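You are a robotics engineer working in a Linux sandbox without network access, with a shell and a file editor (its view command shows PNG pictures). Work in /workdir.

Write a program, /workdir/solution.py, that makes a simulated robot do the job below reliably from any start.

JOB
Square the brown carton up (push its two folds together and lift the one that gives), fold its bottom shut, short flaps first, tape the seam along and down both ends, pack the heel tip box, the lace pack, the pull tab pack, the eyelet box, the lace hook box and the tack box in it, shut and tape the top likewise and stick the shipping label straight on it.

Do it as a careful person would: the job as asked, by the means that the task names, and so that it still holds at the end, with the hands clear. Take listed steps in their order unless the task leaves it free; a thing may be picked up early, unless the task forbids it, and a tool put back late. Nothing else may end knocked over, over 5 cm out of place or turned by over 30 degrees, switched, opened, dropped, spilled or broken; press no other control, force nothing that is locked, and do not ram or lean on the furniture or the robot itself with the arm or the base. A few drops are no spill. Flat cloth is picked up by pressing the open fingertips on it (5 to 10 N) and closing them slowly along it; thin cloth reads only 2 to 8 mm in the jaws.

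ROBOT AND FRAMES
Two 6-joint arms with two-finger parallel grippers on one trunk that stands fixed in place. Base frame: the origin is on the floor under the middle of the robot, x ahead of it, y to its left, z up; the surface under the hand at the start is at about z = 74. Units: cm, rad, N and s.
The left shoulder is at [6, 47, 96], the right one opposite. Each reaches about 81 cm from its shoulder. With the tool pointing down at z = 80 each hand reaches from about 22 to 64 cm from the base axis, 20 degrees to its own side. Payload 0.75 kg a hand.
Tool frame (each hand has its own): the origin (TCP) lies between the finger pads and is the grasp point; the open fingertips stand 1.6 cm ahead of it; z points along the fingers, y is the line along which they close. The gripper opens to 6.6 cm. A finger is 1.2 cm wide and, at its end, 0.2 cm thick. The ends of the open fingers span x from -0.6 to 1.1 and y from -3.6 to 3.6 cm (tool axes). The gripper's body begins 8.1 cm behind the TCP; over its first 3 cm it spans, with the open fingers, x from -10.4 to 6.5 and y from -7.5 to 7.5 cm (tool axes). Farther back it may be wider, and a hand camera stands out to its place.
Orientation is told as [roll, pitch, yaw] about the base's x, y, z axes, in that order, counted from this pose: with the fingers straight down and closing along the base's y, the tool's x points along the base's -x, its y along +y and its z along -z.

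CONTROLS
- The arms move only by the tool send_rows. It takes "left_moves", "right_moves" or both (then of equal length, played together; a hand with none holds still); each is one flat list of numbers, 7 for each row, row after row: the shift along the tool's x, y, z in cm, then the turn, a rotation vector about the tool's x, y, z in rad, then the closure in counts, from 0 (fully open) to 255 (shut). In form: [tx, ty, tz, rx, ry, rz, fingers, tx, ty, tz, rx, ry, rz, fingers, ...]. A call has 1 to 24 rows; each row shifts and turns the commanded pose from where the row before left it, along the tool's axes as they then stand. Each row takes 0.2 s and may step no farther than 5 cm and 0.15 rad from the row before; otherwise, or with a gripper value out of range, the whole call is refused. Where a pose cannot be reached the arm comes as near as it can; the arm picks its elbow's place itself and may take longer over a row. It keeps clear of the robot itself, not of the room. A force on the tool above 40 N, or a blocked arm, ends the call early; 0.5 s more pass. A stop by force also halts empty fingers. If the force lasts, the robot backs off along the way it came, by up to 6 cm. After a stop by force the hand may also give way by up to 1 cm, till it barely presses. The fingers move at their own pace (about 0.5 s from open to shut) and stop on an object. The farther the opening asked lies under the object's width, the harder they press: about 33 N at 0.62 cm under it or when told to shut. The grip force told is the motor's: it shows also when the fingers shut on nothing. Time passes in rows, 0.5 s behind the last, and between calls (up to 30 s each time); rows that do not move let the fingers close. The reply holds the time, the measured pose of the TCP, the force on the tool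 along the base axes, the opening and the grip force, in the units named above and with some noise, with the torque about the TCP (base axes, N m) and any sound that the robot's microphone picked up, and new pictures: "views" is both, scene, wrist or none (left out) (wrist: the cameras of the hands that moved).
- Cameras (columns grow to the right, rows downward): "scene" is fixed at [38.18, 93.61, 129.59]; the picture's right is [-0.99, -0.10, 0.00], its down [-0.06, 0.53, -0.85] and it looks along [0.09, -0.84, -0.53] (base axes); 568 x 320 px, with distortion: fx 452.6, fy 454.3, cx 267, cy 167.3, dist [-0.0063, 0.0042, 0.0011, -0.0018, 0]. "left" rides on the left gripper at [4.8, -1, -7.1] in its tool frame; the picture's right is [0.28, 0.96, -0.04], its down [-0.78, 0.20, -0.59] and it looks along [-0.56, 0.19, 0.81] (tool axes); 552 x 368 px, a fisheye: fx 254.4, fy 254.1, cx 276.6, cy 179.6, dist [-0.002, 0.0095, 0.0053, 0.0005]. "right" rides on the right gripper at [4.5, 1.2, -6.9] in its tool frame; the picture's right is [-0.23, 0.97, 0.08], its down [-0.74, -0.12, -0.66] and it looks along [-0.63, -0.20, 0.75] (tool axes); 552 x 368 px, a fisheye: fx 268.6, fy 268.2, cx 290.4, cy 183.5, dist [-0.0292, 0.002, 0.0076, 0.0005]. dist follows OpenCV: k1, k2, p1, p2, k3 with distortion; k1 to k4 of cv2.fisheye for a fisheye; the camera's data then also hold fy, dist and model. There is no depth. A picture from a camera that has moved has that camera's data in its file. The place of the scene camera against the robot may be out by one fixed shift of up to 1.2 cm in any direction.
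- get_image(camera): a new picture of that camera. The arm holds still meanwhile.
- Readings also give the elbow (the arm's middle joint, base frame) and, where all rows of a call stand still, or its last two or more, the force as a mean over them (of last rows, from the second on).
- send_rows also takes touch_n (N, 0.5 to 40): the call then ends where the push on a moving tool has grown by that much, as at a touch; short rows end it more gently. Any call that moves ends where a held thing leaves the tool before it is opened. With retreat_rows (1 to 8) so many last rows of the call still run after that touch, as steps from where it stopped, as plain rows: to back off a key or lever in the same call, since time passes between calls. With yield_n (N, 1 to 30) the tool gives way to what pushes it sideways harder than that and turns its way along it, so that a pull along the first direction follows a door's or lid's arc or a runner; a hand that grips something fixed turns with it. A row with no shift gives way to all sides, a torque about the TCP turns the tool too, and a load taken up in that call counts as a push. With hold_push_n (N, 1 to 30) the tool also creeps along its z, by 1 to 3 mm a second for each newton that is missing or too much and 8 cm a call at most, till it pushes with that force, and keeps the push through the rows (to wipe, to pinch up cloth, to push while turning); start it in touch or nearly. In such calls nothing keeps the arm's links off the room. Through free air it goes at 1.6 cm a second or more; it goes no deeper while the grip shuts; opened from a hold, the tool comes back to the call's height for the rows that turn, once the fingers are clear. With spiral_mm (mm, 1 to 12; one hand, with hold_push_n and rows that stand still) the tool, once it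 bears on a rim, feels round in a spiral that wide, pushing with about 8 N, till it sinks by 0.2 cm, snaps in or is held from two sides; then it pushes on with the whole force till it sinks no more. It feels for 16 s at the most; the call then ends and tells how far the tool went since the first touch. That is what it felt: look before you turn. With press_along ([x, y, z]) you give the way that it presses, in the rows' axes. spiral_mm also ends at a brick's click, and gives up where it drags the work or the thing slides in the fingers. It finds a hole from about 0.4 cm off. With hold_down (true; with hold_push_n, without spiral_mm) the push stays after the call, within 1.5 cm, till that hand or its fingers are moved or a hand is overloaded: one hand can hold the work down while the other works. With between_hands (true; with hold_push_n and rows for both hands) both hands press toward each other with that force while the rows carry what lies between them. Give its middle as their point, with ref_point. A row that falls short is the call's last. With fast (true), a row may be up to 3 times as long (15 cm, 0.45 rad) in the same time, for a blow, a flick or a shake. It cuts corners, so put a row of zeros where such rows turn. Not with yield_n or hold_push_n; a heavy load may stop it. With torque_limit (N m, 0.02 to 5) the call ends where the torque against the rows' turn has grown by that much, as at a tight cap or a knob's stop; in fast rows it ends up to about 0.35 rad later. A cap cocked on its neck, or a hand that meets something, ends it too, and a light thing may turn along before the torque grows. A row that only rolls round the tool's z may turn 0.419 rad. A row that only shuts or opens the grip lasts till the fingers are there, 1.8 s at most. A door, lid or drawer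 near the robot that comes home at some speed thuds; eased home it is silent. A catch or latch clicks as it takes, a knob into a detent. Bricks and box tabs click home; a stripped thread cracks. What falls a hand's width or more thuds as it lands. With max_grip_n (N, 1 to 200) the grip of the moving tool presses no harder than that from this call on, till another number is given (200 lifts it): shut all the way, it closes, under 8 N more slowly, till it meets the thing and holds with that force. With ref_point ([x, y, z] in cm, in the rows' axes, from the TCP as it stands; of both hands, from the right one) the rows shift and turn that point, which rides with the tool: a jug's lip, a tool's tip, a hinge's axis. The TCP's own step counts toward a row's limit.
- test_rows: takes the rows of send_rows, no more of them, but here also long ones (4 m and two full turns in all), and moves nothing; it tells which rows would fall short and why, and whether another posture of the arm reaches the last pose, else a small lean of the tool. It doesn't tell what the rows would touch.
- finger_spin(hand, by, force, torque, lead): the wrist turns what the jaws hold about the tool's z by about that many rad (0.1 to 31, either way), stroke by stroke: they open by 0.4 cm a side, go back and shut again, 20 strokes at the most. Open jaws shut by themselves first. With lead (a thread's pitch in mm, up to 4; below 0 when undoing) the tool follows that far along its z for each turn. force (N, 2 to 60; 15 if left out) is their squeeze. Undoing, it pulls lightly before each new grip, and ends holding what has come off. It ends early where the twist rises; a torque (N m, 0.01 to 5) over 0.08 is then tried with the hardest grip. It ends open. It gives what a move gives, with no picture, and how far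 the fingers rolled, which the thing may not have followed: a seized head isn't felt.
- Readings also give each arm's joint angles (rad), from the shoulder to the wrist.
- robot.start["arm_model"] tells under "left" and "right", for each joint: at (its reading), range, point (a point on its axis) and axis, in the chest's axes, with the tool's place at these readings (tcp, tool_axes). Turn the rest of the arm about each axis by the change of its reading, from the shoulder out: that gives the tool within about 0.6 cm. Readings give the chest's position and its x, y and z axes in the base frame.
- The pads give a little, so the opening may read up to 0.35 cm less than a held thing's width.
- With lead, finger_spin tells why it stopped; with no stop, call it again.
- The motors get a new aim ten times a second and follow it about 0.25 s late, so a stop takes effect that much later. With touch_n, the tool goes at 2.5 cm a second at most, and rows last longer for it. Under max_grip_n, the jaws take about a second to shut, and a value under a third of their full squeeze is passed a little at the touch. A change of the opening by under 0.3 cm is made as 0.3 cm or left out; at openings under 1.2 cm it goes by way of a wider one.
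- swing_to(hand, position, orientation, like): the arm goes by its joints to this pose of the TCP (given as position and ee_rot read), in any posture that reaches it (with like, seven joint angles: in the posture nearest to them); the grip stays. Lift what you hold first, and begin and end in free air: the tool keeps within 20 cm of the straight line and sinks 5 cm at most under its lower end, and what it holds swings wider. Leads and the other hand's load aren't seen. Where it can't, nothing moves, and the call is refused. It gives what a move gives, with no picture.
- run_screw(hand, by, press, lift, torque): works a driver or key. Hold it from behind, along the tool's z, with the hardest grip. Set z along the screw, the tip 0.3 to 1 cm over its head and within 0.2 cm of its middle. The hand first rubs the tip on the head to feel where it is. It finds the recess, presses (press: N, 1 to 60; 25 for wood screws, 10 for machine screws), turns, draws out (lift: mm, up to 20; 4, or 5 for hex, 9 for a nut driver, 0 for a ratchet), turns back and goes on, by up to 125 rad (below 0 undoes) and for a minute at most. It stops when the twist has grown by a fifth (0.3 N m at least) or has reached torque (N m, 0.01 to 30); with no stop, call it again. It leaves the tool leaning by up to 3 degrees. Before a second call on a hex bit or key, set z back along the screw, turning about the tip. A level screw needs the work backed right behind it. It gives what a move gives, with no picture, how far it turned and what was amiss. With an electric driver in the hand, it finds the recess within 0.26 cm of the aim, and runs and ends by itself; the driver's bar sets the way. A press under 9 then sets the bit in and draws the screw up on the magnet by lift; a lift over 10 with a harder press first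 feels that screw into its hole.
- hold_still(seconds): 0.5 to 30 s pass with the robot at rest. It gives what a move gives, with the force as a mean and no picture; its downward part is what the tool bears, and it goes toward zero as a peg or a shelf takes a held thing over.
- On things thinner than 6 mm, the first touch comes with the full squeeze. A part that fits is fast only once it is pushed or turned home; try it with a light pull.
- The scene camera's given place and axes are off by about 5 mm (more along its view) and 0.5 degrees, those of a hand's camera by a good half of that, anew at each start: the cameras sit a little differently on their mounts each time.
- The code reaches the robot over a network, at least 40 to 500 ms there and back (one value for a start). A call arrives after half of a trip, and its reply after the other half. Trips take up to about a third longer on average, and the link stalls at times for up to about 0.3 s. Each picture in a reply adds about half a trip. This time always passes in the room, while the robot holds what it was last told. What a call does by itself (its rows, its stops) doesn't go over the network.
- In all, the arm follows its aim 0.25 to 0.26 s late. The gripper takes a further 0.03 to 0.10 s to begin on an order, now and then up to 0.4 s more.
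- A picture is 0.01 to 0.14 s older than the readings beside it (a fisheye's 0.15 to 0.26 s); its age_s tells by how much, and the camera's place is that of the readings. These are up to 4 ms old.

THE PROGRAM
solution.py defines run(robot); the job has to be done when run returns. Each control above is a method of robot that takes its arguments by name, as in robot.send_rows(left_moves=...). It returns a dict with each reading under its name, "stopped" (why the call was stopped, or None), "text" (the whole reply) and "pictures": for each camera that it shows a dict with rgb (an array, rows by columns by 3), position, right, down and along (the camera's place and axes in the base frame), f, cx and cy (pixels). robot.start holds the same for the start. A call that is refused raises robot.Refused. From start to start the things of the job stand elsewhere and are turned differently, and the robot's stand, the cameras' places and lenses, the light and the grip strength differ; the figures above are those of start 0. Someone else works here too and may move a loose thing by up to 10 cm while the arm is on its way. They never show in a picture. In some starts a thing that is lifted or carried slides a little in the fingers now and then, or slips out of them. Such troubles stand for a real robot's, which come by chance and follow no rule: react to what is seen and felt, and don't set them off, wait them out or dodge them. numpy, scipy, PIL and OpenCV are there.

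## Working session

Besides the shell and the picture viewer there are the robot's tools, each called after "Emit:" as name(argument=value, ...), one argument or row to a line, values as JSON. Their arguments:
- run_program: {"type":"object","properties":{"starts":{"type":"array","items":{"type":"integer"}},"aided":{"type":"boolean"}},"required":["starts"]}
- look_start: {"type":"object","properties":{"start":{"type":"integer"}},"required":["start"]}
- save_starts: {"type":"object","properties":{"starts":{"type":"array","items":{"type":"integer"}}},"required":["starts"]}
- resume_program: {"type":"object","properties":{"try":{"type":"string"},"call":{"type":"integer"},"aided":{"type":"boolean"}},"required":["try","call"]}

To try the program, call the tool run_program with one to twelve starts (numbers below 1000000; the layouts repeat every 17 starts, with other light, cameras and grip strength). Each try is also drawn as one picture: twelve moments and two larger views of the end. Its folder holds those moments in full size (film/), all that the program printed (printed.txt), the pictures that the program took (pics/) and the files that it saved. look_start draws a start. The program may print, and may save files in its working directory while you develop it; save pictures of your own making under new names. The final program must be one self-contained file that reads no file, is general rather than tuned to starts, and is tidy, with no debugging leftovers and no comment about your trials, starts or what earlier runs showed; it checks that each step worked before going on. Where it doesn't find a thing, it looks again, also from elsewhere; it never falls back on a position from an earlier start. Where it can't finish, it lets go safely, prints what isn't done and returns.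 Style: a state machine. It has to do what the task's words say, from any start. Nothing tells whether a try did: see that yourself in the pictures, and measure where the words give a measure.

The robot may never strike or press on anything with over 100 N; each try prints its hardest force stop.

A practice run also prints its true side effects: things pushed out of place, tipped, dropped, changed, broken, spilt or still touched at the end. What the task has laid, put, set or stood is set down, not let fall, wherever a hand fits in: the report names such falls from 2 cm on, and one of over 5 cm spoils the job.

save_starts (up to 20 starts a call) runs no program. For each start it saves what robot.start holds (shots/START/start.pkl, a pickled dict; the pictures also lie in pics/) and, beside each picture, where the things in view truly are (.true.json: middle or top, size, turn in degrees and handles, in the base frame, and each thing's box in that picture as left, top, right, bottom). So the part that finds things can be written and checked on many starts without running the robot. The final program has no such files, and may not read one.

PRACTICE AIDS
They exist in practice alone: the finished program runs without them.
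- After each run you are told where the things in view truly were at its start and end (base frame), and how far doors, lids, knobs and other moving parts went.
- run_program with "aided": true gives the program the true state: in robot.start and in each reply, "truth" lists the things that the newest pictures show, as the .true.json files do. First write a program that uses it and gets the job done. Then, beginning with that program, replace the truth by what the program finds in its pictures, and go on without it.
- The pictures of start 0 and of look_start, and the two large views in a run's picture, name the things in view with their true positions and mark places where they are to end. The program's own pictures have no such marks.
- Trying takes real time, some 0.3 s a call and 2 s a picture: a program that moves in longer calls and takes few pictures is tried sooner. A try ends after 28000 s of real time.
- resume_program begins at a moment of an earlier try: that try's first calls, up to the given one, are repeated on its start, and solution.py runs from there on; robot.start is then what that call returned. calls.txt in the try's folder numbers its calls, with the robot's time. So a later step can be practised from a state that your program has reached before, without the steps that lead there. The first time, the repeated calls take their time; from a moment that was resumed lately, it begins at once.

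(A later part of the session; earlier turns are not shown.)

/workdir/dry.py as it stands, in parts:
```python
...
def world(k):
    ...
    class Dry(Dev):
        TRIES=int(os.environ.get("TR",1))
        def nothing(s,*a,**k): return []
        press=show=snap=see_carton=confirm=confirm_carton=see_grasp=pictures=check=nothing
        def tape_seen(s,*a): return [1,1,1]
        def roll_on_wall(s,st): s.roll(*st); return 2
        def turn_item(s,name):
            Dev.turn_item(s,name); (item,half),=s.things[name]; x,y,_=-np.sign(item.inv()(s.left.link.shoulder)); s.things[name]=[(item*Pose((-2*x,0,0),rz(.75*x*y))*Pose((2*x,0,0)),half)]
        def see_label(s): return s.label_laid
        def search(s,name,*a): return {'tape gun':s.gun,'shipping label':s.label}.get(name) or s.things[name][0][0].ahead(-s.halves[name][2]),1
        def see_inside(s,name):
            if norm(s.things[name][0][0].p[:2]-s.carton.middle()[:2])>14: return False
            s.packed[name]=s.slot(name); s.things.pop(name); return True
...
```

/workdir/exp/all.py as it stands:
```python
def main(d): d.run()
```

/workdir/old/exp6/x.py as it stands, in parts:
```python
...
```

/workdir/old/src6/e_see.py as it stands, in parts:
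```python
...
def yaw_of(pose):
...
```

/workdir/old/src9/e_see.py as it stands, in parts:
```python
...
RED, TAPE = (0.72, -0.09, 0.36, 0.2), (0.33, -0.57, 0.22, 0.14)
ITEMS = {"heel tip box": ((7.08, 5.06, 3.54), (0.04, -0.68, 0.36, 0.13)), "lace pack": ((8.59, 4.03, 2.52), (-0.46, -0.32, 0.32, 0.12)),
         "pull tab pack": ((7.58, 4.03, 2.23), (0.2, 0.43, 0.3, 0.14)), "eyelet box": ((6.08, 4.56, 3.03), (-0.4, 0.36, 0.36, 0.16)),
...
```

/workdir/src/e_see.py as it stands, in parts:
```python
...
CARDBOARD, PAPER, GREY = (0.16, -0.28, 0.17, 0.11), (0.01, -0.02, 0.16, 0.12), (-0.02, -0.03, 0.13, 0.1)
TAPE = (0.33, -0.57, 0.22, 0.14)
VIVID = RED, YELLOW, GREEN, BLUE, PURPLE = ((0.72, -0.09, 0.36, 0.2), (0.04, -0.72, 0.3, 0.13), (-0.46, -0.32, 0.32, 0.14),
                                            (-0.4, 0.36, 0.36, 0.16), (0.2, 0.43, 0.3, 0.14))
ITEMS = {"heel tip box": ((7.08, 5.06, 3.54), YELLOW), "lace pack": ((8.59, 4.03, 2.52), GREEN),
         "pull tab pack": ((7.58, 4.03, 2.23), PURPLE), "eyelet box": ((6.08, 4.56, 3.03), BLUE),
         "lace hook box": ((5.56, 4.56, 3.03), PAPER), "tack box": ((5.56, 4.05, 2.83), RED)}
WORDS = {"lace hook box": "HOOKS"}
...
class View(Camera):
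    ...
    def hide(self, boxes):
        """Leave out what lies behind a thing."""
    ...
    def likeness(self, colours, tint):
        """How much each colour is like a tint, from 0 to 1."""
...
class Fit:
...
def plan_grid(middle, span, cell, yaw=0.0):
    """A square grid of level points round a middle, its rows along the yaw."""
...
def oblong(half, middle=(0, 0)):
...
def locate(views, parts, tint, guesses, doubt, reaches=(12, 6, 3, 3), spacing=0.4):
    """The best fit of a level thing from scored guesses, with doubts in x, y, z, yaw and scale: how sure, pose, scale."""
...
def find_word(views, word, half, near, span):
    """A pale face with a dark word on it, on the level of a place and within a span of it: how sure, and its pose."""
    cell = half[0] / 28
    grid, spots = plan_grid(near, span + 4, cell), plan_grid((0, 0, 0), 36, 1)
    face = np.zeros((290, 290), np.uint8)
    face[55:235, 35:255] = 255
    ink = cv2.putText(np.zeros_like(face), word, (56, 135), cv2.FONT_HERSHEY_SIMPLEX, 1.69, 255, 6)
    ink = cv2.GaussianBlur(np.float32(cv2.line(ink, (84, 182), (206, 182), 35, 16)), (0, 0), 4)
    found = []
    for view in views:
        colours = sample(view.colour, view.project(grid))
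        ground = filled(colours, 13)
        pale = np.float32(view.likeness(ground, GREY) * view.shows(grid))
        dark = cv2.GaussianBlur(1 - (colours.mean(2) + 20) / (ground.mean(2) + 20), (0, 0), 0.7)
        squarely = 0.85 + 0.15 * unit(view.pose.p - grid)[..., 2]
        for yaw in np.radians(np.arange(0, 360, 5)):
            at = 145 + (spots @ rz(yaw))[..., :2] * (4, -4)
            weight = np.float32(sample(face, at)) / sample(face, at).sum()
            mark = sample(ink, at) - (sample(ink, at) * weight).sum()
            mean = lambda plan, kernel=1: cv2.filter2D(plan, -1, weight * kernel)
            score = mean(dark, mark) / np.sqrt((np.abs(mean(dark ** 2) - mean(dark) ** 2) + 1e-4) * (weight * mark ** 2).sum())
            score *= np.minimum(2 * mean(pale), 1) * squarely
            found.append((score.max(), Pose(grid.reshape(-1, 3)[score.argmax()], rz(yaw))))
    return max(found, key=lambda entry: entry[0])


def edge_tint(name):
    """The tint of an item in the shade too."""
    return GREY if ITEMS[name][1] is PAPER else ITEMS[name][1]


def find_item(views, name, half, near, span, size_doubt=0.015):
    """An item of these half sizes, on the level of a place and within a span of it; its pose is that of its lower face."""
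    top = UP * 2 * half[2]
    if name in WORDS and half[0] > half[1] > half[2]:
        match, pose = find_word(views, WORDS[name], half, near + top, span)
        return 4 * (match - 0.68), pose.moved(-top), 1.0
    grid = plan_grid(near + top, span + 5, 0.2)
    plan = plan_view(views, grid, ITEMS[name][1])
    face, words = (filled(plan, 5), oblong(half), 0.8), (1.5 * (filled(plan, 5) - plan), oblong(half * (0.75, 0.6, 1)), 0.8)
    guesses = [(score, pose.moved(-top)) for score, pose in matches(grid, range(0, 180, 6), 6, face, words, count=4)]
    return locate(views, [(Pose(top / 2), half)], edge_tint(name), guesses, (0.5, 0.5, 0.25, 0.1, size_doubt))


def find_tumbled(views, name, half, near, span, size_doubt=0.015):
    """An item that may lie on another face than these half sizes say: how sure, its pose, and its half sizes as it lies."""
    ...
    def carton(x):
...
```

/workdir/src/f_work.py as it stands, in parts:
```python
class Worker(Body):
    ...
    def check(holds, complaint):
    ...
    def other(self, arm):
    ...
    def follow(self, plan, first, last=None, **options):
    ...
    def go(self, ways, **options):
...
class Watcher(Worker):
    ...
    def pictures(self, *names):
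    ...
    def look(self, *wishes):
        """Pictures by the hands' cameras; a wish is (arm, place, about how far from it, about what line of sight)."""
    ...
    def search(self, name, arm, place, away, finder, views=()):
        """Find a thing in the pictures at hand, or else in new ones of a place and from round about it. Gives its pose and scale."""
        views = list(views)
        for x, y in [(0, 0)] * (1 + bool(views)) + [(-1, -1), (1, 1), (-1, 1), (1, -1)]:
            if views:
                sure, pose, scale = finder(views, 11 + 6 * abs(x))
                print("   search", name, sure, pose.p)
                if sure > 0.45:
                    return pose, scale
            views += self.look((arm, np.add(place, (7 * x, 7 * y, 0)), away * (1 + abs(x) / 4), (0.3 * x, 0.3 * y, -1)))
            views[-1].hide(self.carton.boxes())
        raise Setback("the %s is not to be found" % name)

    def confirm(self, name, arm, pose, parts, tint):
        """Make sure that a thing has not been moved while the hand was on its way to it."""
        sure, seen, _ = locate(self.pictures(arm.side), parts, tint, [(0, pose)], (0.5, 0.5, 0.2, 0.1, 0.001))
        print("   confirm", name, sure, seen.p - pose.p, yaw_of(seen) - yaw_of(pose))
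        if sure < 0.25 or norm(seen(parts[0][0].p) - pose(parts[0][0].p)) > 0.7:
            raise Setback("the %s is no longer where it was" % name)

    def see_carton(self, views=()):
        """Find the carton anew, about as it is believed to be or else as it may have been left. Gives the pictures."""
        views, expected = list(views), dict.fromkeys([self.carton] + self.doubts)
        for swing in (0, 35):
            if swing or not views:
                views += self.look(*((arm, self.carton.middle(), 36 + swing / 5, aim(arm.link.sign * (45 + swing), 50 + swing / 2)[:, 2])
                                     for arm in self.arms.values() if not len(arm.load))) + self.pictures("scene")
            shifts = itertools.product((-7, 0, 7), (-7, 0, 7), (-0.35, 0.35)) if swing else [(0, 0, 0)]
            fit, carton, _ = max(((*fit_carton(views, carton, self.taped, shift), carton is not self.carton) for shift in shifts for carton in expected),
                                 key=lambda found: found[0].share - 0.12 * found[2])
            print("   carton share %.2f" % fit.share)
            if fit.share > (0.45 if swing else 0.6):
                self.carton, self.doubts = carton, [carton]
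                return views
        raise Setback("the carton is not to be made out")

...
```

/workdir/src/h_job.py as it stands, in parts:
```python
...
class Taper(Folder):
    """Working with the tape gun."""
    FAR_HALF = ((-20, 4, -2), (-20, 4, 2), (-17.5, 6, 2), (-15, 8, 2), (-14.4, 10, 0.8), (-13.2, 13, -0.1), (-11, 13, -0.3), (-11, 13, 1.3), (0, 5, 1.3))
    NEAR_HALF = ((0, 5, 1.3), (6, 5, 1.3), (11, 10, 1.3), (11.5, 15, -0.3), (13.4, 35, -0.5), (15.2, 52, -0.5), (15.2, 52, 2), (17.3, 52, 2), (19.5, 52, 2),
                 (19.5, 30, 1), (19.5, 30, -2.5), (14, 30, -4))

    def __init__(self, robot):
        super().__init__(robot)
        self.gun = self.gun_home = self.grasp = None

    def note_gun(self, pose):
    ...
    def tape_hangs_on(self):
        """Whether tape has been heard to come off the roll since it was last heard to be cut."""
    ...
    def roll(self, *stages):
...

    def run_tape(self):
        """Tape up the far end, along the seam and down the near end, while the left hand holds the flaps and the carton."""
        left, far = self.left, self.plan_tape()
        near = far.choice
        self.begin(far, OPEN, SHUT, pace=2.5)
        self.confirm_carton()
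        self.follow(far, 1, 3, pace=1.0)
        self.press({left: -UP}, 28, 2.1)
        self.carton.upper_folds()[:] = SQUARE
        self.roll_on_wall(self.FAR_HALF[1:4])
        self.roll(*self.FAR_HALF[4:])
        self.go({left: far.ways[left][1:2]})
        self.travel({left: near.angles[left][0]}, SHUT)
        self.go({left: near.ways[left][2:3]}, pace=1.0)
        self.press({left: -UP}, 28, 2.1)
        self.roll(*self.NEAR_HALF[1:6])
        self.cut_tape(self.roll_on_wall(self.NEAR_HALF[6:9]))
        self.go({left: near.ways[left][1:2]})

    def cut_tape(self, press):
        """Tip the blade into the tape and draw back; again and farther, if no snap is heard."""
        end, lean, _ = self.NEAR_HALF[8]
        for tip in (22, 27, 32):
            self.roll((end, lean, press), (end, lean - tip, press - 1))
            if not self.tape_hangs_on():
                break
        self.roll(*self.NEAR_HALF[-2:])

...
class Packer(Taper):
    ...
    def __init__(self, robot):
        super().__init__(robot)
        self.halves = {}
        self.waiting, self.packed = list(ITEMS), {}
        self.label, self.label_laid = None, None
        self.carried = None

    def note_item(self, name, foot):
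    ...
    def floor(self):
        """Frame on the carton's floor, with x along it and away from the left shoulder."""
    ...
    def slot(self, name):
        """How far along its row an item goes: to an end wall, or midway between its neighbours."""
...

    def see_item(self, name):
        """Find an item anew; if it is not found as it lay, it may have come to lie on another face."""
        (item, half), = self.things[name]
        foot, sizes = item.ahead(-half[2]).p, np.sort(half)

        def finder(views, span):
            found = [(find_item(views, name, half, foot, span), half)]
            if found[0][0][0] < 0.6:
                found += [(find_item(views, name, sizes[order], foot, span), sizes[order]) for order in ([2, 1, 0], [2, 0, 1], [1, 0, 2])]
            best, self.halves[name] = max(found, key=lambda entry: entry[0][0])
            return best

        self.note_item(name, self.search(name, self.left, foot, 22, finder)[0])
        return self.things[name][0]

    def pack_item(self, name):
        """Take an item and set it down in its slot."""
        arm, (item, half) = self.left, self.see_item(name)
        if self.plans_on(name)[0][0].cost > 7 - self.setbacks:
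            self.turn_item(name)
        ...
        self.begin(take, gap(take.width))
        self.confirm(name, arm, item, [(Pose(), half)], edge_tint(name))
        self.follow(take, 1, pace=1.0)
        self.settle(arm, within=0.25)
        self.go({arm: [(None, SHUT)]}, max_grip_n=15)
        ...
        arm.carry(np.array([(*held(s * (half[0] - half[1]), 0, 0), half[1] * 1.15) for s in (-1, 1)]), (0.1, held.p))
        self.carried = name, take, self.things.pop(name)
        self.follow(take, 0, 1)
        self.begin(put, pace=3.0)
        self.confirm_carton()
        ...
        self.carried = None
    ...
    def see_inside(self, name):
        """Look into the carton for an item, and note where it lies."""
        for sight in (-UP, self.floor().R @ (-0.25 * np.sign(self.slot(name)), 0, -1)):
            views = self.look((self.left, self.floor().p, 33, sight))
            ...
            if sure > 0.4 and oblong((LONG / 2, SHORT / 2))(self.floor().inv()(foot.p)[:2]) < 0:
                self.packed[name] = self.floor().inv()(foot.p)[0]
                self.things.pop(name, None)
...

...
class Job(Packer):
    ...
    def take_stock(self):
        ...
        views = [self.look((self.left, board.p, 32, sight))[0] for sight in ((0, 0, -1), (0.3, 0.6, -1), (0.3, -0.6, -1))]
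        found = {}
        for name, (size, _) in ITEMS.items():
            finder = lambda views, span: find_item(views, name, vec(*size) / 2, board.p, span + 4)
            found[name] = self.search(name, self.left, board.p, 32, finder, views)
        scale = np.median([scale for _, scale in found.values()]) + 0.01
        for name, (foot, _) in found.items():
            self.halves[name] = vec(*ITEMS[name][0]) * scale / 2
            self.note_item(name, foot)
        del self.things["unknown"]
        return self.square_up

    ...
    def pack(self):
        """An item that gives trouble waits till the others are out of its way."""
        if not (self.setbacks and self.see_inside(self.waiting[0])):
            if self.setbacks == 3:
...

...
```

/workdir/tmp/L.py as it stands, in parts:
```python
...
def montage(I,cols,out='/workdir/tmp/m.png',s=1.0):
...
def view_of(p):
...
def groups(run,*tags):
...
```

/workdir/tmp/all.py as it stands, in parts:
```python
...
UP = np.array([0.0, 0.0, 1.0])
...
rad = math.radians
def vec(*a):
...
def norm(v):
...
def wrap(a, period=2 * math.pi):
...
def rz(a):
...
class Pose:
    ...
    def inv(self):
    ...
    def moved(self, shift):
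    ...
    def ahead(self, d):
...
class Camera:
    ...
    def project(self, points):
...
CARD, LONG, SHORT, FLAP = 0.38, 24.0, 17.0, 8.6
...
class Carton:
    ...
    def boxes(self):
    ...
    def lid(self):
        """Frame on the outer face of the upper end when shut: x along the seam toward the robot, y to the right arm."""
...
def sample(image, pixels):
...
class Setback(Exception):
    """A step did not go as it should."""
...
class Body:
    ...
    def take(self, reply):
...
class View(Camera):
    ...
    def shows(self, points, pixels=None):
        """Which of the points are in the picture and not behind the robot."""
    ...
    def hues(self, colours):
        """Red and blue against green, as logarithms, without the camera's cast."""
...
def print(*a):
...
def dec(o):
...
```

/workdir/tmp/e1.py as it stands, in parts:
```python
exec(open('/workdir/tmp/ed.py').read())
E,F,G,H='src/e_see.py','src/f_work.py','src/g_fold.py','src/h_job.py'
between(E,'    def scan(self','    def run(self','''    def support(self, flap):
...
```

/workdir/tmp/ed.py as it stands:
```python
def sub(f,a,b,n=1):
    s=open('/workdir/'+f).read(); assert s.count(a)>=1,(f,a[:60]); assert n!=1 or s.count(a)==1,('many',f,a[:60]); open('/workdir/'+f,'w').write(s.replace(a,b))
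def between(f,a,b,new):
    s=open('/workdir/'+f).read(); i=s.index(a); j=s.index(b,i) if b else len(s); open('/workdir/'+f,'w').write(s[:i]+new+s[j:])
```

View /workdir/tmp/m.png

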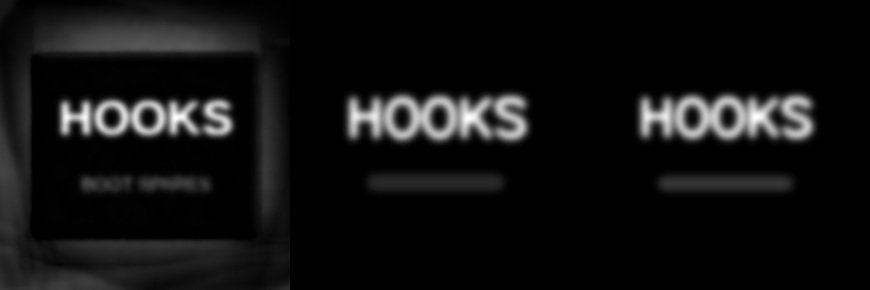

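```bash
cd /workdir && python3 - <<'E'
import sys; sys.path.insert(0,'tmp')
from ed import *
f='src/e_see.py'
sub(f,'face[55:235, 35:255]','face[66:224, 44:246]')
sub(f,'(56, 135), cv2.FONT_HERSHEY_SIMPLEX, 1.69, 255, 6)','(58, 134), cv2.FONT_HERSHEY_SIMPLEX, 1.63, 255, 5)')
sub(f,'(84, 182), (206, 182), 35, 16)','(84, 183), (206, 183), 42, 14)')
sub(f,'(0.04, -0.72, 0.3, 0.13)','(0.04, -0.68, 0.36, 0.13)')
between(f,'''    top = UP * 2 * half[2]
    if name in WORDS''','''    grid = plan_grid(near + top''','''    top, parts, doubt = UP * 2 * half[2], [(Pose(UP * half[2]), half)], (0.5, 0.5, 0.25, 0.1, size_doubt)
    if name in WORDS and half[0] > half[1] > half[2]:
        match, pose = find_word(views, WORDS[name], half, near + top, span)
        return 2.5 * (match - 0.69) + locate(views, parts, GREY, [(0, pose.moved(-top))], doubt, (4, 3))[0] / 2, pose.moved(-top), 1.0
''')
sub(f,'''    return locate(views, [(Pose(top / 2), half)], edge_tint(name), guesses, (0.5, 0.5, 0.25, 0.1, size_doubt))''','''    return locate(views, parts, edge_tint(name), guesses, doubt)''')
f='src/f_work.py'
between(f,'    def confirm(self, name','    def see_carton(','''    def confirm(self, name, arm, pose, parts, tint):
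        """Make sure that a thing has not been moved while the hand was on its way to it. Gives how far off it is seen."""
        sure, seen, _ = locate(self.pictures(arm.side), parts, tint, [(0, pose)], (0.5, 0.5, 0.08, 0.1, 0.02))
        off = (seen(parts[0][0].p) - pose(parts[0][0].p)) * (1, 1, 0)
        print("   confirm", name, sure, seen.p - pose.p, yaw_of(seen) - yaw_of(pose))
        self.check(sure > 0.25 - 0.07 * self.setbacks and norm(off) < 0.9 + 0.2 * self.setbacks, "the %s is no longer where it was" % name)
        return off * (sure > 0.65)

''')
sub(f,'''Gives its pose and scale."""''','''Gives its pose and size."""''')
f='src/h_job.py'
between(f,'    def see_item(self','    def pack_item(','''    def see_item(self, name):
        (item, half), = self.things[name]
        near = item.ahead(-half[2]).p
        foot, self.halves[name] = self.search(name, self.left, near, 22, lambda views, span: find_tumbled(views, name, half, near, span))
        self.note_item(name, foot)
        return self.things[name][0]

''')
sub(f,'''        self.confirm(name, arm, item, [(Pose(), half)], edge_tint(name))
        self.follow(take, 1, pace=1.0)
''','''        off = self.confirm(name, arm, item, [(Pose(), half)], edge_tint(name))
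        self.go({arm: [pose.moved(off) for pose in take.ways[arm]]}, pace=1.0)
''')
between(f,'''        for sight in (-UP, self.floor().R @''','''                self.packed[name] =''','''        for lean in (0.12, 0.35, -0.1):
            views = self.look((self.left, self.floor()(self.slot(name) / 2, 0, 0), 33, self.floor().R @ (lean * np.sign(self.slot(name)), 0, -1)))
            self.see_carton(views=views + self.pictures("scene"))
            views[0].hide(self.carton.boxes())
            sure, foot, _ = find_tumbled(views, name, self.halves[name], self.floor().p, 9)
            print("   inside", name, sure, self.floor().inv() * foot, self.slot(name))
            if sure > 0.4 and oblong((LONG / 2, SHORT / 2))(self.floor().inv()(foot.p)[:2]) < 0:
''')
sub(f,'''        self.carried = name, take, self.things.pop(name)
''','''        self.carried = name, take, self.things.pop(name)
        self.lifted.add(name)
''')
sub(f,'self.waiting, self.packed = list(ITEMS), {}','self.waiting, self.lifted, self.packed = list(ITEMS), set(), {}')
sub(f,'if not (self.setbacks and self.see_inside(self.waiting[0])):','if not (self.waiting[0] in self.lifted and self.see_inside(self.waiting[0])):')
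between(f,'''        found = {}
        for name, (size, _)''','''        del self.things["unknown"]''','''        for name, (size, _) in ITEMS.items():
            alike = [2 * half.max() / ITEMS[other][0][0] for other, half in self.halves.items() if other.split()[-1] == name.split()[-1]]
            finder = lambda views, span: find_tumbled(views, name, vec(*size) / 2 * np.median(alike or [1]), board.p, span + 4, 0.05)
            foot, self.halves[name] = self.search(name, self.left, board.p, 32, finder, views)
            self.note_item(name, foot)
''')
E
python3 tmp/i4.py stock > tmp/a.txt 2>&1 & python3 tmp/i4.py see; wait; cat tmp/a.txt
```

```text
083_start14 see pull tab pack False 601 0.75 0.5 -1 False
083_start2 see heel tip box False 259 0.78 0.2 0 False
seeTrue 111 min [0.59 0.06 0.  ] med [0.85 0.2  0.4 ] max [1.04 0.74 3.  ]
077_start106 stock lace hook box False 59 0.41 18.2 -88 False
083_start14 stock lace hook box False 61 0.3 18.1 -23 False
scale 20 min [-0.03 -0.03  0.  ] med [-0.02 -0.01  0.  ] max [-0.01 -0.    0.  ]
stockTrue 120 min [0.3  0.02 0.  ] med [0.9  0.2  0.32] max [ 1.05 18.18 88.03]
```

```bash
cd /workdir && cat > tmp/i6.py <<'E'
import sys; sys.path.insert(0,'/workdir/tmp')
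from L import *
S=pickle.load(open('/workdir/tmp/items.pkl','rb')); name='lace hook box'; ims=[]
for run,kind,g in S:
    if kind!='stock' or run not in('077_start106','083_start14'): continue
    p=g[-1]; t=p['T'][name]; half=np.array(t['size'])/2; foot=t['centre']+p['off']-UP*half[2]; V=[view_of(q) for q in g]
    for v in V:
        m,pose=find_word([v],'HOOKS',half,foot+2*UP*half[2],2); print(run,round(m,2),pose.p-foot,round(math.degrees(wrap(yaw_of(pose)-rad(t['yaw'])))),v.pose.p-foot,v.shows(foot[None]+UP*3))
        u=v.project(foot).astype(int); ims.append(v.rgb[max(u[1]-50,0):u[1]+50,max(u[0]-50,0):u[0]+50]); print('  hue',v.hues(sample(v.colour,v.project(foot+2*UP*half[2])[None,None]))[0,0])
    print(' share',locate(V,[(Pose(UP*half[2]),half)],GREY,[(0,Pose(foot,rz(rad(t['yaw']))))],(.5,.5,.25,.1,.05),(4,3))[0], dec(p['things'])['board'][0][0].p,foot)
montage(ims,6,s=2)
E
python3 tmp/i6.py
```

```text
077_start106 0.73 [0.83 5.28 3.2 ] -9 [-19.56  -4.57  37.52] [ True]
  hue [ 0.11 -0.  ]
077_start106 0.72 [-0.21  1.45  3.2 ] -179 [-23.7  -18.98  33.15] [ True]
  hue [ 0.09 -0.  ]
077_start106 0.73 [-1.14  5.28  3.2 ] -9 [-23.89   0.07  25.97] [ True]
  hue [ 0.11 -0.  ]
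 share 0.7009345794392523 [66.07 35.54 75.45] [72.18 40.89 75.54]
083_start14 0.73 [-2.9 -4.   3. ] -90 [-19.33  -8.    32.32] [ True]
  hue [ 0.06 -0.12]
083_start14 0.74 [-1.9  0.8  3. ] -180 [-13.55 -21.59  32.92] [ True]
  hue [ 0.05 -0.12]
083_start14 0.75 [-5.9 -5.3  3. ] 110 [-18.26  13.92  25.24] [ True]
  hue [ 0.06 -0.12]
 share 0.3439153439153439 [68.64 40.14 75.71] [64.73 47.75 75.94]
```

View /workdir/tmp/m.png

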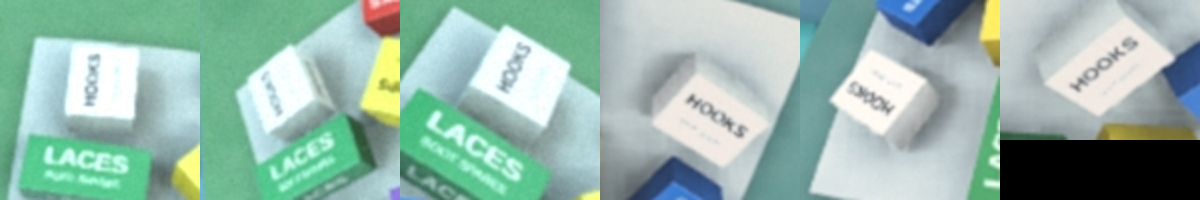

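```bash
cd /workdir && python3 - <<'E'
import sys; sys.path.insert(0,'tmp')
from ed import *
f='src/e_see.py'
sub(f,'TAPE = (0.33, -0.57, 0.22, 0.14)','PALE, TAPE = (0.03, -0.04, 0.2, 0.17), (0.33, -0.57, 0.22, 0.14)')
sub(f,'view.likeness(ground, GREY)','view.likeness(ground, PALE)')
sub(f,'locate(views, parts, GREY, [(0, pose.moved(-top))]','locate(views, parts, PALE, [(0, pose.moved(-top))]')
sub(f,'return GREY if ITEMS','return PALE if ITEMS')
E
(python3 tmp/i4.py stock,see > tmp/a.txt 2>&1 &) ; for s in 14 10; do grep -E "wall |TXT.*(rip|snap)|   tape |grasp \[|begin run_tape" runs/083_start$s/out.txt | sed -E 's/ +/ /g; s/ TXT ([0-9]+) heard:/ \1/; s/ wall /w/; s/press /p/; s/given /g/; s/rip/r/g; s/, //g; s/\] 0.*/]/; s/choice.*//' | tr '\n' '|' | sed 's/ grasp/\ngrasp/g'; echo; done; cat > tmp/t2.py <<'E'
import sys; sys.path.insert(0,'/workdir/tmp')
from L import *
ims=[view_of(p).rgb[20:300,90:470] for run in sys.argv[1:] for g in groups(run,'tape_seen') for p in g if p['cam']=='right']
montage(ims,4,s=0.85)
E
python3 tmp/t2.py 083_start14
```

```text
grasp [ 39.6 -16.82 -1.87 -0.08 -0.01 -0. ]| #170 begin run_tape cost 2.3 |w-20.0 p2.6 g2.1|w-17.5 p2.6 g1.9|w-15.0 p2.6 g1.9| 184 rrr| 190 rrr| 191 r| 193 r| 194 r|w15.2 p4.5 g1.4| 197 r|w17.3 p4.5 g1.4|w19.5 p4.5 g1.3| 205 snap| tape [0.95833333333333340.0416666666666666641.0]|
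grasp [ 39.19 -17.17 -1.87 -0.06 -0.01 0. ]| #244 begin run_tape cost 6.4 |w-20.0 p3.1 g2.0|w-17.5 p3.1 g1.8|w-15.0 p3.6 g2.2| 256 r| 257 rrr| 264 rrr| 265 rr| 267 r|w15.2 p4.5 g1.4| 271 snap|w17.3 p4.5 g1.1|w19.5 p4.5 g1.1| tape [0.8750.083333333333333331.0]|
grasp [ 38.28 -16.92 -1.66 -0.09 -0.01 0. ]| #335 begin run_tape cost 5.8 |w-20.0 p2.0 g1.9| 345 r|w-17.5 p2.5 g2.1| 346 r|w-15.0 p2.5 g1.9| 347 r| 348 rrr| 354 rrr| 355 r| 357 r| 358 r|w15.2 p4.5 g1.4| 361 r|w17.3 p4.5 g1.3|w19.5 p4.5 g1.2| 369 snap| tape [0.95833333333333340.79166666666666661.0]|
grasp [ 38.16 -16.92 -1.7 -0.08 -0.01 -0. ]| #696 begin run_tape cost 1.0 | 705 r|w-20.0 p2.5 g2.0| 706 snapr|w-17.5 p2.5 g2.0| 707 r|w-15.0 p2.5 g1.9| 708 r| 709 rrr| 716 rrr| 719 r| 721 r|w15.2 p3.3 g2.1| 722 r|w17.3 p3.3 g2.1| 723 snapr|w19.5 p3.3 g2.0| 724 snap| tape [1.01.01.0]|

grasp [ 40.54 -17.11 -1.57 0.04 -0. -0.01]| #167 begin run_tape cost 1.7 |w-20.0 p2.0 g2.1| 177 r|w-17.5 p2.0 g1.9| 178 r|w-15.0 p2.0 g1.8| 179 r| 180 rrr| 186 rrr| 187 r| 191 r|w15.2 p4.5 g1.5| 193 r|w17.3 p4.5 g1.5|w19.5 p4.5 g1.1| 201 snap| tape [1.01.01.0]|
grasp [ 40.57 -17.16 -1.66 -0. -0. -0.01]| #448 begin run_tape cost 0.4 | 457 r|w-20.0 p2.0 g1.9| 458 snapr|w-17.5 p2.4 g2.0| 460 r|w-15.0 p2.4 g1.8| 461 r| 462 rrr| 469 rrr| 470 r| 472 r| 473 r|w15.2 p3.2 g1.8| 475 r| 476 snapr|w17.3 p3.6 g2.0| 477 r|w19.5 p3.6 g2.0| 480 snap| tape [1.01.01.0]|
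```

View /workdir/tmp/m.png

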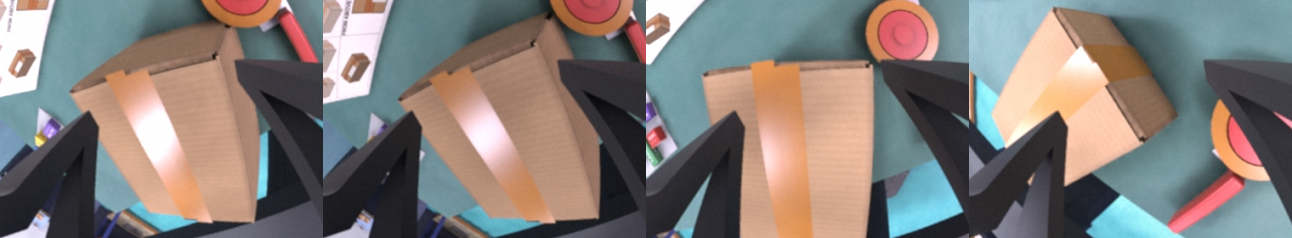

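```bash
cd /workdir && cat tmp/a.txt; for s in 1 2 8 9 11 13 15 16 6; do grep -E "wall |TXT.*(rip|snap)|grasp \[" runs/083_start$s/out.txt | sed -E 's/ +/ /g; s/ TXT ([0-9]+) heard: //; s/ wall [-0-9.]+ //; s/press /p/; s/ given /g/; s/rip/r/g; s/snap/S/g; s/, //g; s/ grasp \[ ?([0-9]+).*/ grasp\1/' | tr '\n' ' ' | sed "s/ grasp/\n$s: /g"; done; echo; cat > tmp/t3.py <<'E'
import sys; sys.path.insert(0,'/workdir/tmp')
from L import *
ims=[]
for run in sys.argv[1:]:
  for g in groups(run,'tape_seen'):
    for p in g:
        v=view_of(p); lid=dec(p['carton']).lid(); e=1 if p['cam']=='left' else -1
        y,z=np.meshgrid(np.arange(-5,5,.0625),np.arange(1,-9,-.0625)); ims.append(sample(v.rgb,v.project(lid(np.stack([0*y+e*12.38,y,z],-1)))))
montage(ims,8)
E
python3 tmp/t3.py 083_start{10,1,2,8,9,11,13,15}
```

```text
1: 40 p2.5g2.1 r p2.5g2.0 r p2.5g1.9 r rrr rrr r r p2.5g1.8 r p2.5g1.8 p3.4g2.0 S 
1: 42 r p2.6g2.0 Sr p2.6g2.0 r p2.6g2.0 r rrr rrr r r p2.0g2.0 r r p3.0g2.0 Sr p3.0g1.9 S 
2: 39 p2.8g2.0 r p2.8g1.9 r p2.8g1.8 r rrr rrr r r r p4.5g1.4 r p4.5g1.6 p4.5g1.6 S 
2: 39 r p2.8g2.0 SrSrSr p2.8g1.8 r r p3.4g1.8 rrr rrr r r p2.0g1.8 r p3.3g1.8 rSr p3.7g2.1 S 
8: 40 p2.6g2.1 r p2.6g2.0 r p2.6g1.9 r rrr rrr r r r p4.5g1.5 r p4.5g1.6 p4.5g1.4 S 
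8: 39 r p2.6g2.1 Sr p2.6g1.8 r p3.0g2.2 r rrr rrr r r p3.5g2.1 r p3.5g2.1 Sr p3.5g2.0 S 
9: 38 p3.2g1.8 r p3.7g1.8 r p3.7g1.8 r rrr rrr r r p3.9g2.1 r p3.9g2.0 p3.9g2.1 S 
9: 39 r p3.4g1.8 Sr p4.0g1.9 r p4.0g1.9 r rrr rrr r r r p3.4g2.1 r p3.4g2.1 Sr p3.4g2.0 S 
11: 40 p3.0g1.8 r p3.5g1.9 r p3.5g1.8 r rrr rrr r r p4.0g2.1 SrS p4.0g1.9 rS p4.0g1.8 
11: 41 r p3.4g1.9 Sr p3.9g2.0 r p4.3g1.8 rrr r rrr r r p3.6g2.0 S p3.6g1.8 p3.6g1.9 
13: 40 p2.9g1.9 r p3.4g2.2 r p3.8g2.2 r rrr rrr r p4.5g1.7 r p4.5g1.4 p4.5g1.4 S 
13: 40 r p2.8g2.2 Sr p2.8g2.0 r p3.3g1.8 rrr rrr r p3.0g1.8 r p3.5g2.1 Sr p3.5g2.1 S 
15: 39 p2.7g1.9 r p3.3g1.9 r p3.3g1.9 r rrr rrr r r p3.5g2.0 r p3.5g2.0 p3.5g2.1 S 
15: 41 r p3.7g1.9 Sr p4.3g2.1 r p4.3g1.8 rrr rrr r r p3.4g2.1 S p3.9g2.2 p3.9g2.5 rS rS 
16: 40 p2.0g1.9 r p2.5g1.9 r p2.5g1.9 r rrr rrr r r p4.5g1.9 r p4.5g2.0 p4.5g1.9 S 
16: 39 r p2.0g2.0 r p2.5g2.0 r p3.4g2.0 rr rrr r r p4.1g2.0 r p4.1g2.0 Sr p4.1g1.9 S 
6: 39 p2.6g2.0 r p2.6g1.9 r p2.6g1.9 r rrr rrr r r r p3.7g1.9 r p3.7g1.9 p3.7g1.9 S 
```

View /workdir/tmp/m.png

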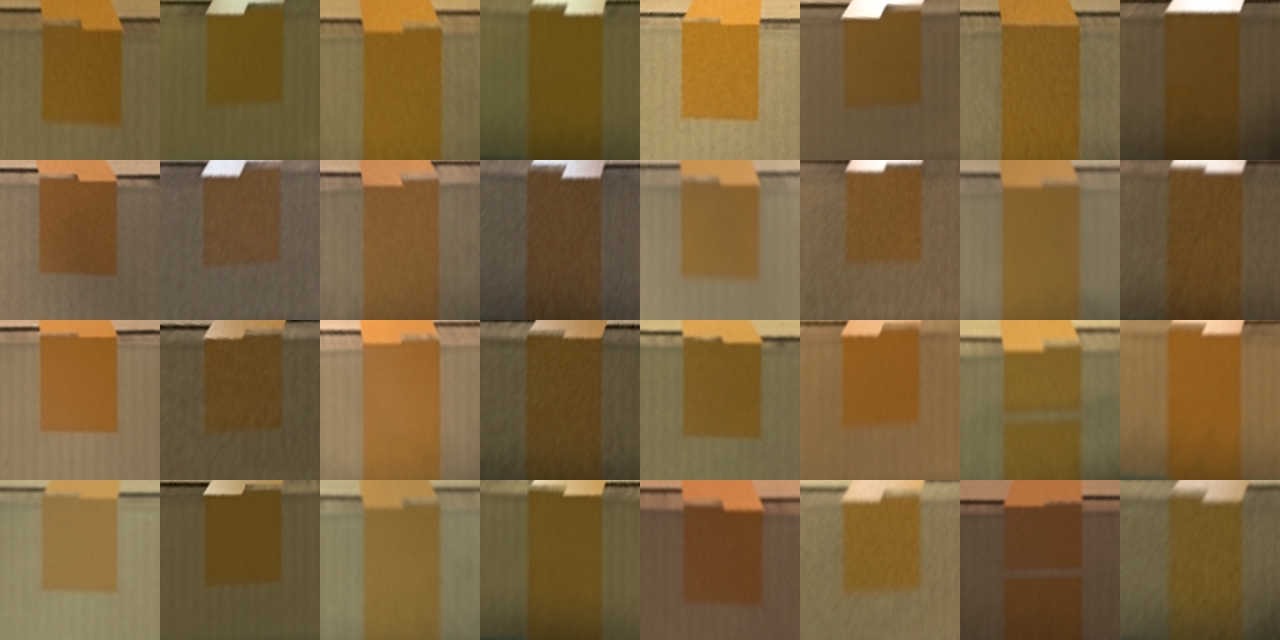

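```bash
cd /workdir && cat tmp/a.txt && python3 - <<'E'
import sys; sys.path.insert(0,'tmp')
from ed import *
f='src/h_job.py'
between(f,'    FAR_HALF = (','    def __init__(self, robot):','''    FAR_HALF = ((-20, 7, -2), (-20, 0, 2), (-17.5, 2, 2), (-15, 5, 2), (-14.4, 9, 0.8), (-13.2, 13, -0.1), (-11, 13, -0.3),
                (-11, 13, 1.3), (0, 5, 1.3))
    NEAR_HALF = ((0, 5, 1.3), (6, 5, 1.3), (11, 10, 1.3), (11.5, 15, -0.3), (13.4, 35, -0.5), (15.2, 52, -0.5), (15.2, 56, 2),
                 (17.3, 56, 2), (19.5, 56, 2), (19.5, 30, 1), (19.5, 30, -2.5), (14, 30, -4))

''')
between(f,'    def roll_on_wall(','    def run_tape(','''    def roll_on_wall(self, stages, give, press=2.0):
        """Roll with a firm press, told by how far the arm gives; the gun is leant against its giving. Gives the last press."""
        arm = self.right
        for s, lean, _ in stages:
            for _ in range(4):
                self.roll((s, lean + np.sign(s) * 2 * (press - 2), press))
                given = self.carton.lid().R[:, 0] @ ((arm.pose * self.grasp.inv()).p - (arm.goal * self.grasp.inv()).p) * np.sign(s)
                if given > give or press > 4.2:
                    break
                press = min(press + 1.2 * (give + 0.3 - given), 4.3)
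            print("   wall %.1f press %.1f given %.1f" % (s, press, given))
        return press

    def start_tape(self):
        """Roll up the far end; once more and firmer, if the tape is not heard to take."""
        for more in range(3):
            stages = [(s, lean - 4 * more, press) for s, lean, press in self.FAR_HALF[1:4]]
            press = self.roll_on_wall(stages[:2], 1.8 + 0.3 * more)
            if self.tape_hangs_on():
                return self.roll_on_wall(stages[2:], 1.6, press)
            self.roll((*stages[1][:2], -2), self.FAR_HALF[0])
        raise Setback("the tape does not take")

''')
sub(f,'        self.roll_on_wall(self.FAR_HALF[1:4])\n','        self.start_tape()\n')
sub(f,'self.roll_on_wall(self.NEAR_HALF[6:9]))','self.roll_on_wall(self.NEAR_HALF[6:9], 1.5))')
between(f,'''        end, lean, _ = self.NEAR_HALF[8]''','''            if not self.tape_hangs_on():
                break''','''        end, lean, _ = self.NEAR_HALF[8]
        for tipped in (30, 25, 20):
            self.roll((end, lean, press), (end, tipped, press - 1))
''')
sub('dry.py','def roll_on_wall(s,st): s.roll(*st); return 2','def roll_on_wall(s,st,*a): s.roll(*st); s.heard+=" rip " if st[0][0]<0 else " snap "; return 2')
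sub('dry.py','press=show=snap=see_carton=confirm=confirm_carton','def confirm(s,*a): return 0\n        press=show=snap=see_carton=confirm_carton')
sub('dry.py',".ahead(-s.halves[name][2]),1",".ahead(-s.halves[name][2]),s.halves.get(name)")
E
cat > tmp/l1.py <<'E'
import sys; sys.path.insert(0,'/workdir/tmp')
from L import *
ims=[]
for run in sys.argv[1:]:
    P=[p for g in groups(run,'take_label','lay_label','see_label') for p in g if 'see_carton' not in p['tag']]
    print([(p['n'],p['cam']) for p in P]); ims+=[view_of(P[i]).rgb for i in (1,2,4,5)]
montage(ims,4,s=0.6)
E
python3 tmp/l1.py 083_start16 083_start9; grep -hE "begin (take|lay)_label|   label" runs/083*/out.txt | sed -E 's/ +/ /g; s/z\[.*x\[/x[/; s/#[0-9]+ begin //; s/\[.[lr].*//' | paste - - - - | cut -c1-110
```

```text
[(444, 'right'), (447, 'right'), (457, 'right'), (458, 'scene'), (461, 'scene'), (479, 'right'), (496, 'right')]
[(512, 'right'), (515, 'right'), (526, 'right'), (527, 'scene'), (530, 'scene'), (547, 'right'), (565, 'right')]
 take_label cost 1.7 choice 3 	 lay_label cost 3.0 choice 0 	 label [ 0.14 4.16 -0.36] x[-1. 0.01 0. ]	 label 
 take_label cost 2.0 choice 9 	 lay_label cost 0.5 choice 0 	 label [ 0.28 3.92 -0.27] x[-1. 0.01 0. ]	 label 
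 take_label cost 0.2 choice 3 	 lay_label cost 0.4 choice 0 	 label [ 0.18 4.05 -0.17] x[-1. -0. 0.]	 label [ 
 take_label cost 1.6 choice 7 	 lay_label cost 0.5 choice 0 	 label [ 0.28 3.89 -0.37] x[-1. 0.01 0. ]	 label 
 take_label cost 2.2 choice 9 	 lay_label cost 0.4 choice 0 	 label [-0.07 3.55 -0.17] x[-1. -0.01 0. ]	 label
 take_label cost 2.3 choice 8 	 lay_label cost 0.3 choice 0 	 label [ 0.06 3.84 -0.06] x[-1. -0.01 0. ]	 label
 take_label cost 4.6 choice 23 	 lay_label cost 4.4 choice 0 	 label [ 0.64 3.94 -0.28] x[-0.99 0.1 0. ]	 labe
 take_label cost 2.1 choice 9 	 lay_label cost 0.2 choice 0 	 label [ 0.49 3.78 -0.34] x[-1. 0.03 0. ]	 label 
 take_label cost 4.2 choice 21 	 lay_label cost 4.6 choice 0 	 label [ 0.62 3.9 -0.34] x[-1. 0.03 0. ]	 label 
 take_label cost 1.8 choice 9 	 lay_label cost 0.3 choice 0 	 label [ 0.19 4.11 -0.28] x[-1. 0. 0.]	 label [ 0
```

View /workdir/tmp/m.png

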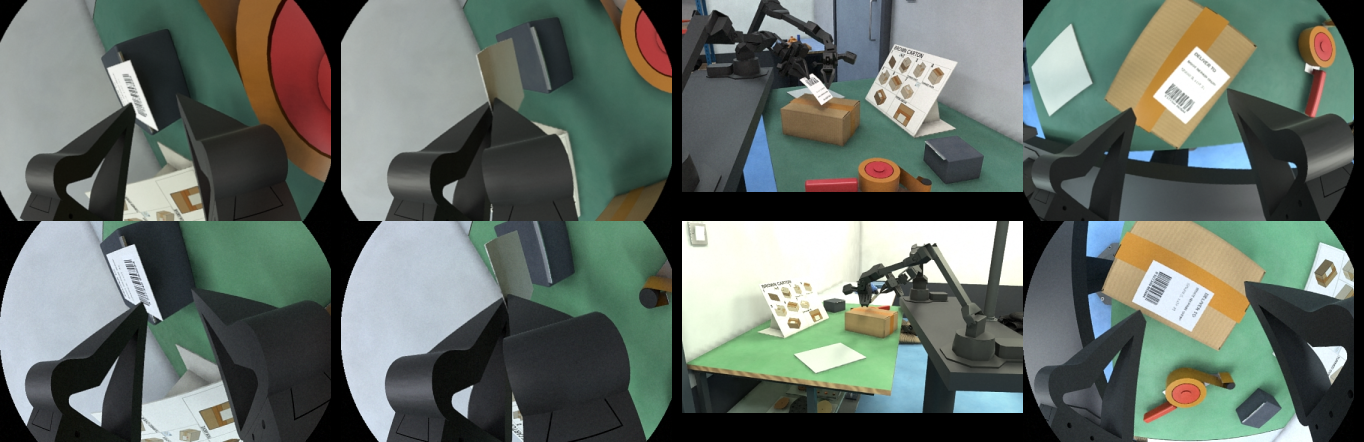

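```bash
cd /workdir && ls && wc src/*.py && cat mk.sh && cat tmp/a.txt | tail -30
```

```text
calls.py
crop.sh
cv.sh
dry.py
dryall.sh
exp
go.sh
last.sh
log.sh
mk.sh
old
pics
runs
shots
solution.py
src
start0
tmp
v.sh
wet.py
   233   1284   8764 src/a_base.py
   207   1401   9900 src/b_model.py
   183   1058   8707 src/c_motion.py
   118    783   6047 src/d_plan.py
   356   2571  20120 src/e_see.py
   227   1560  12791 src/f_work.py
   325   2324  19522 src/g_fold.py
   563   3463  30617 src/h_job.py
  2212  14444 116468 total
#!/bin/bash
# mk.sh exp/x.py [run_dir call]...
cd /workdir; cat src/[a-h]_*.py exp/dev.py $1 > solution.py; shift
if [ -n "$1" ]; then python3 - "$@" >> solution.py <<'PY'
import pickle,base64,sys
a=sys.argv[1:]
print('RESUME=',[base64.b64encode(pickle.load(open('runs/%s/states.pkl'%d,'rb'))[int(n)]) for d,n in zip(a[::2],a[1::2])])
PY
fi
python3 -c "import ast;ast.parse(open('solution.py').read())"
```

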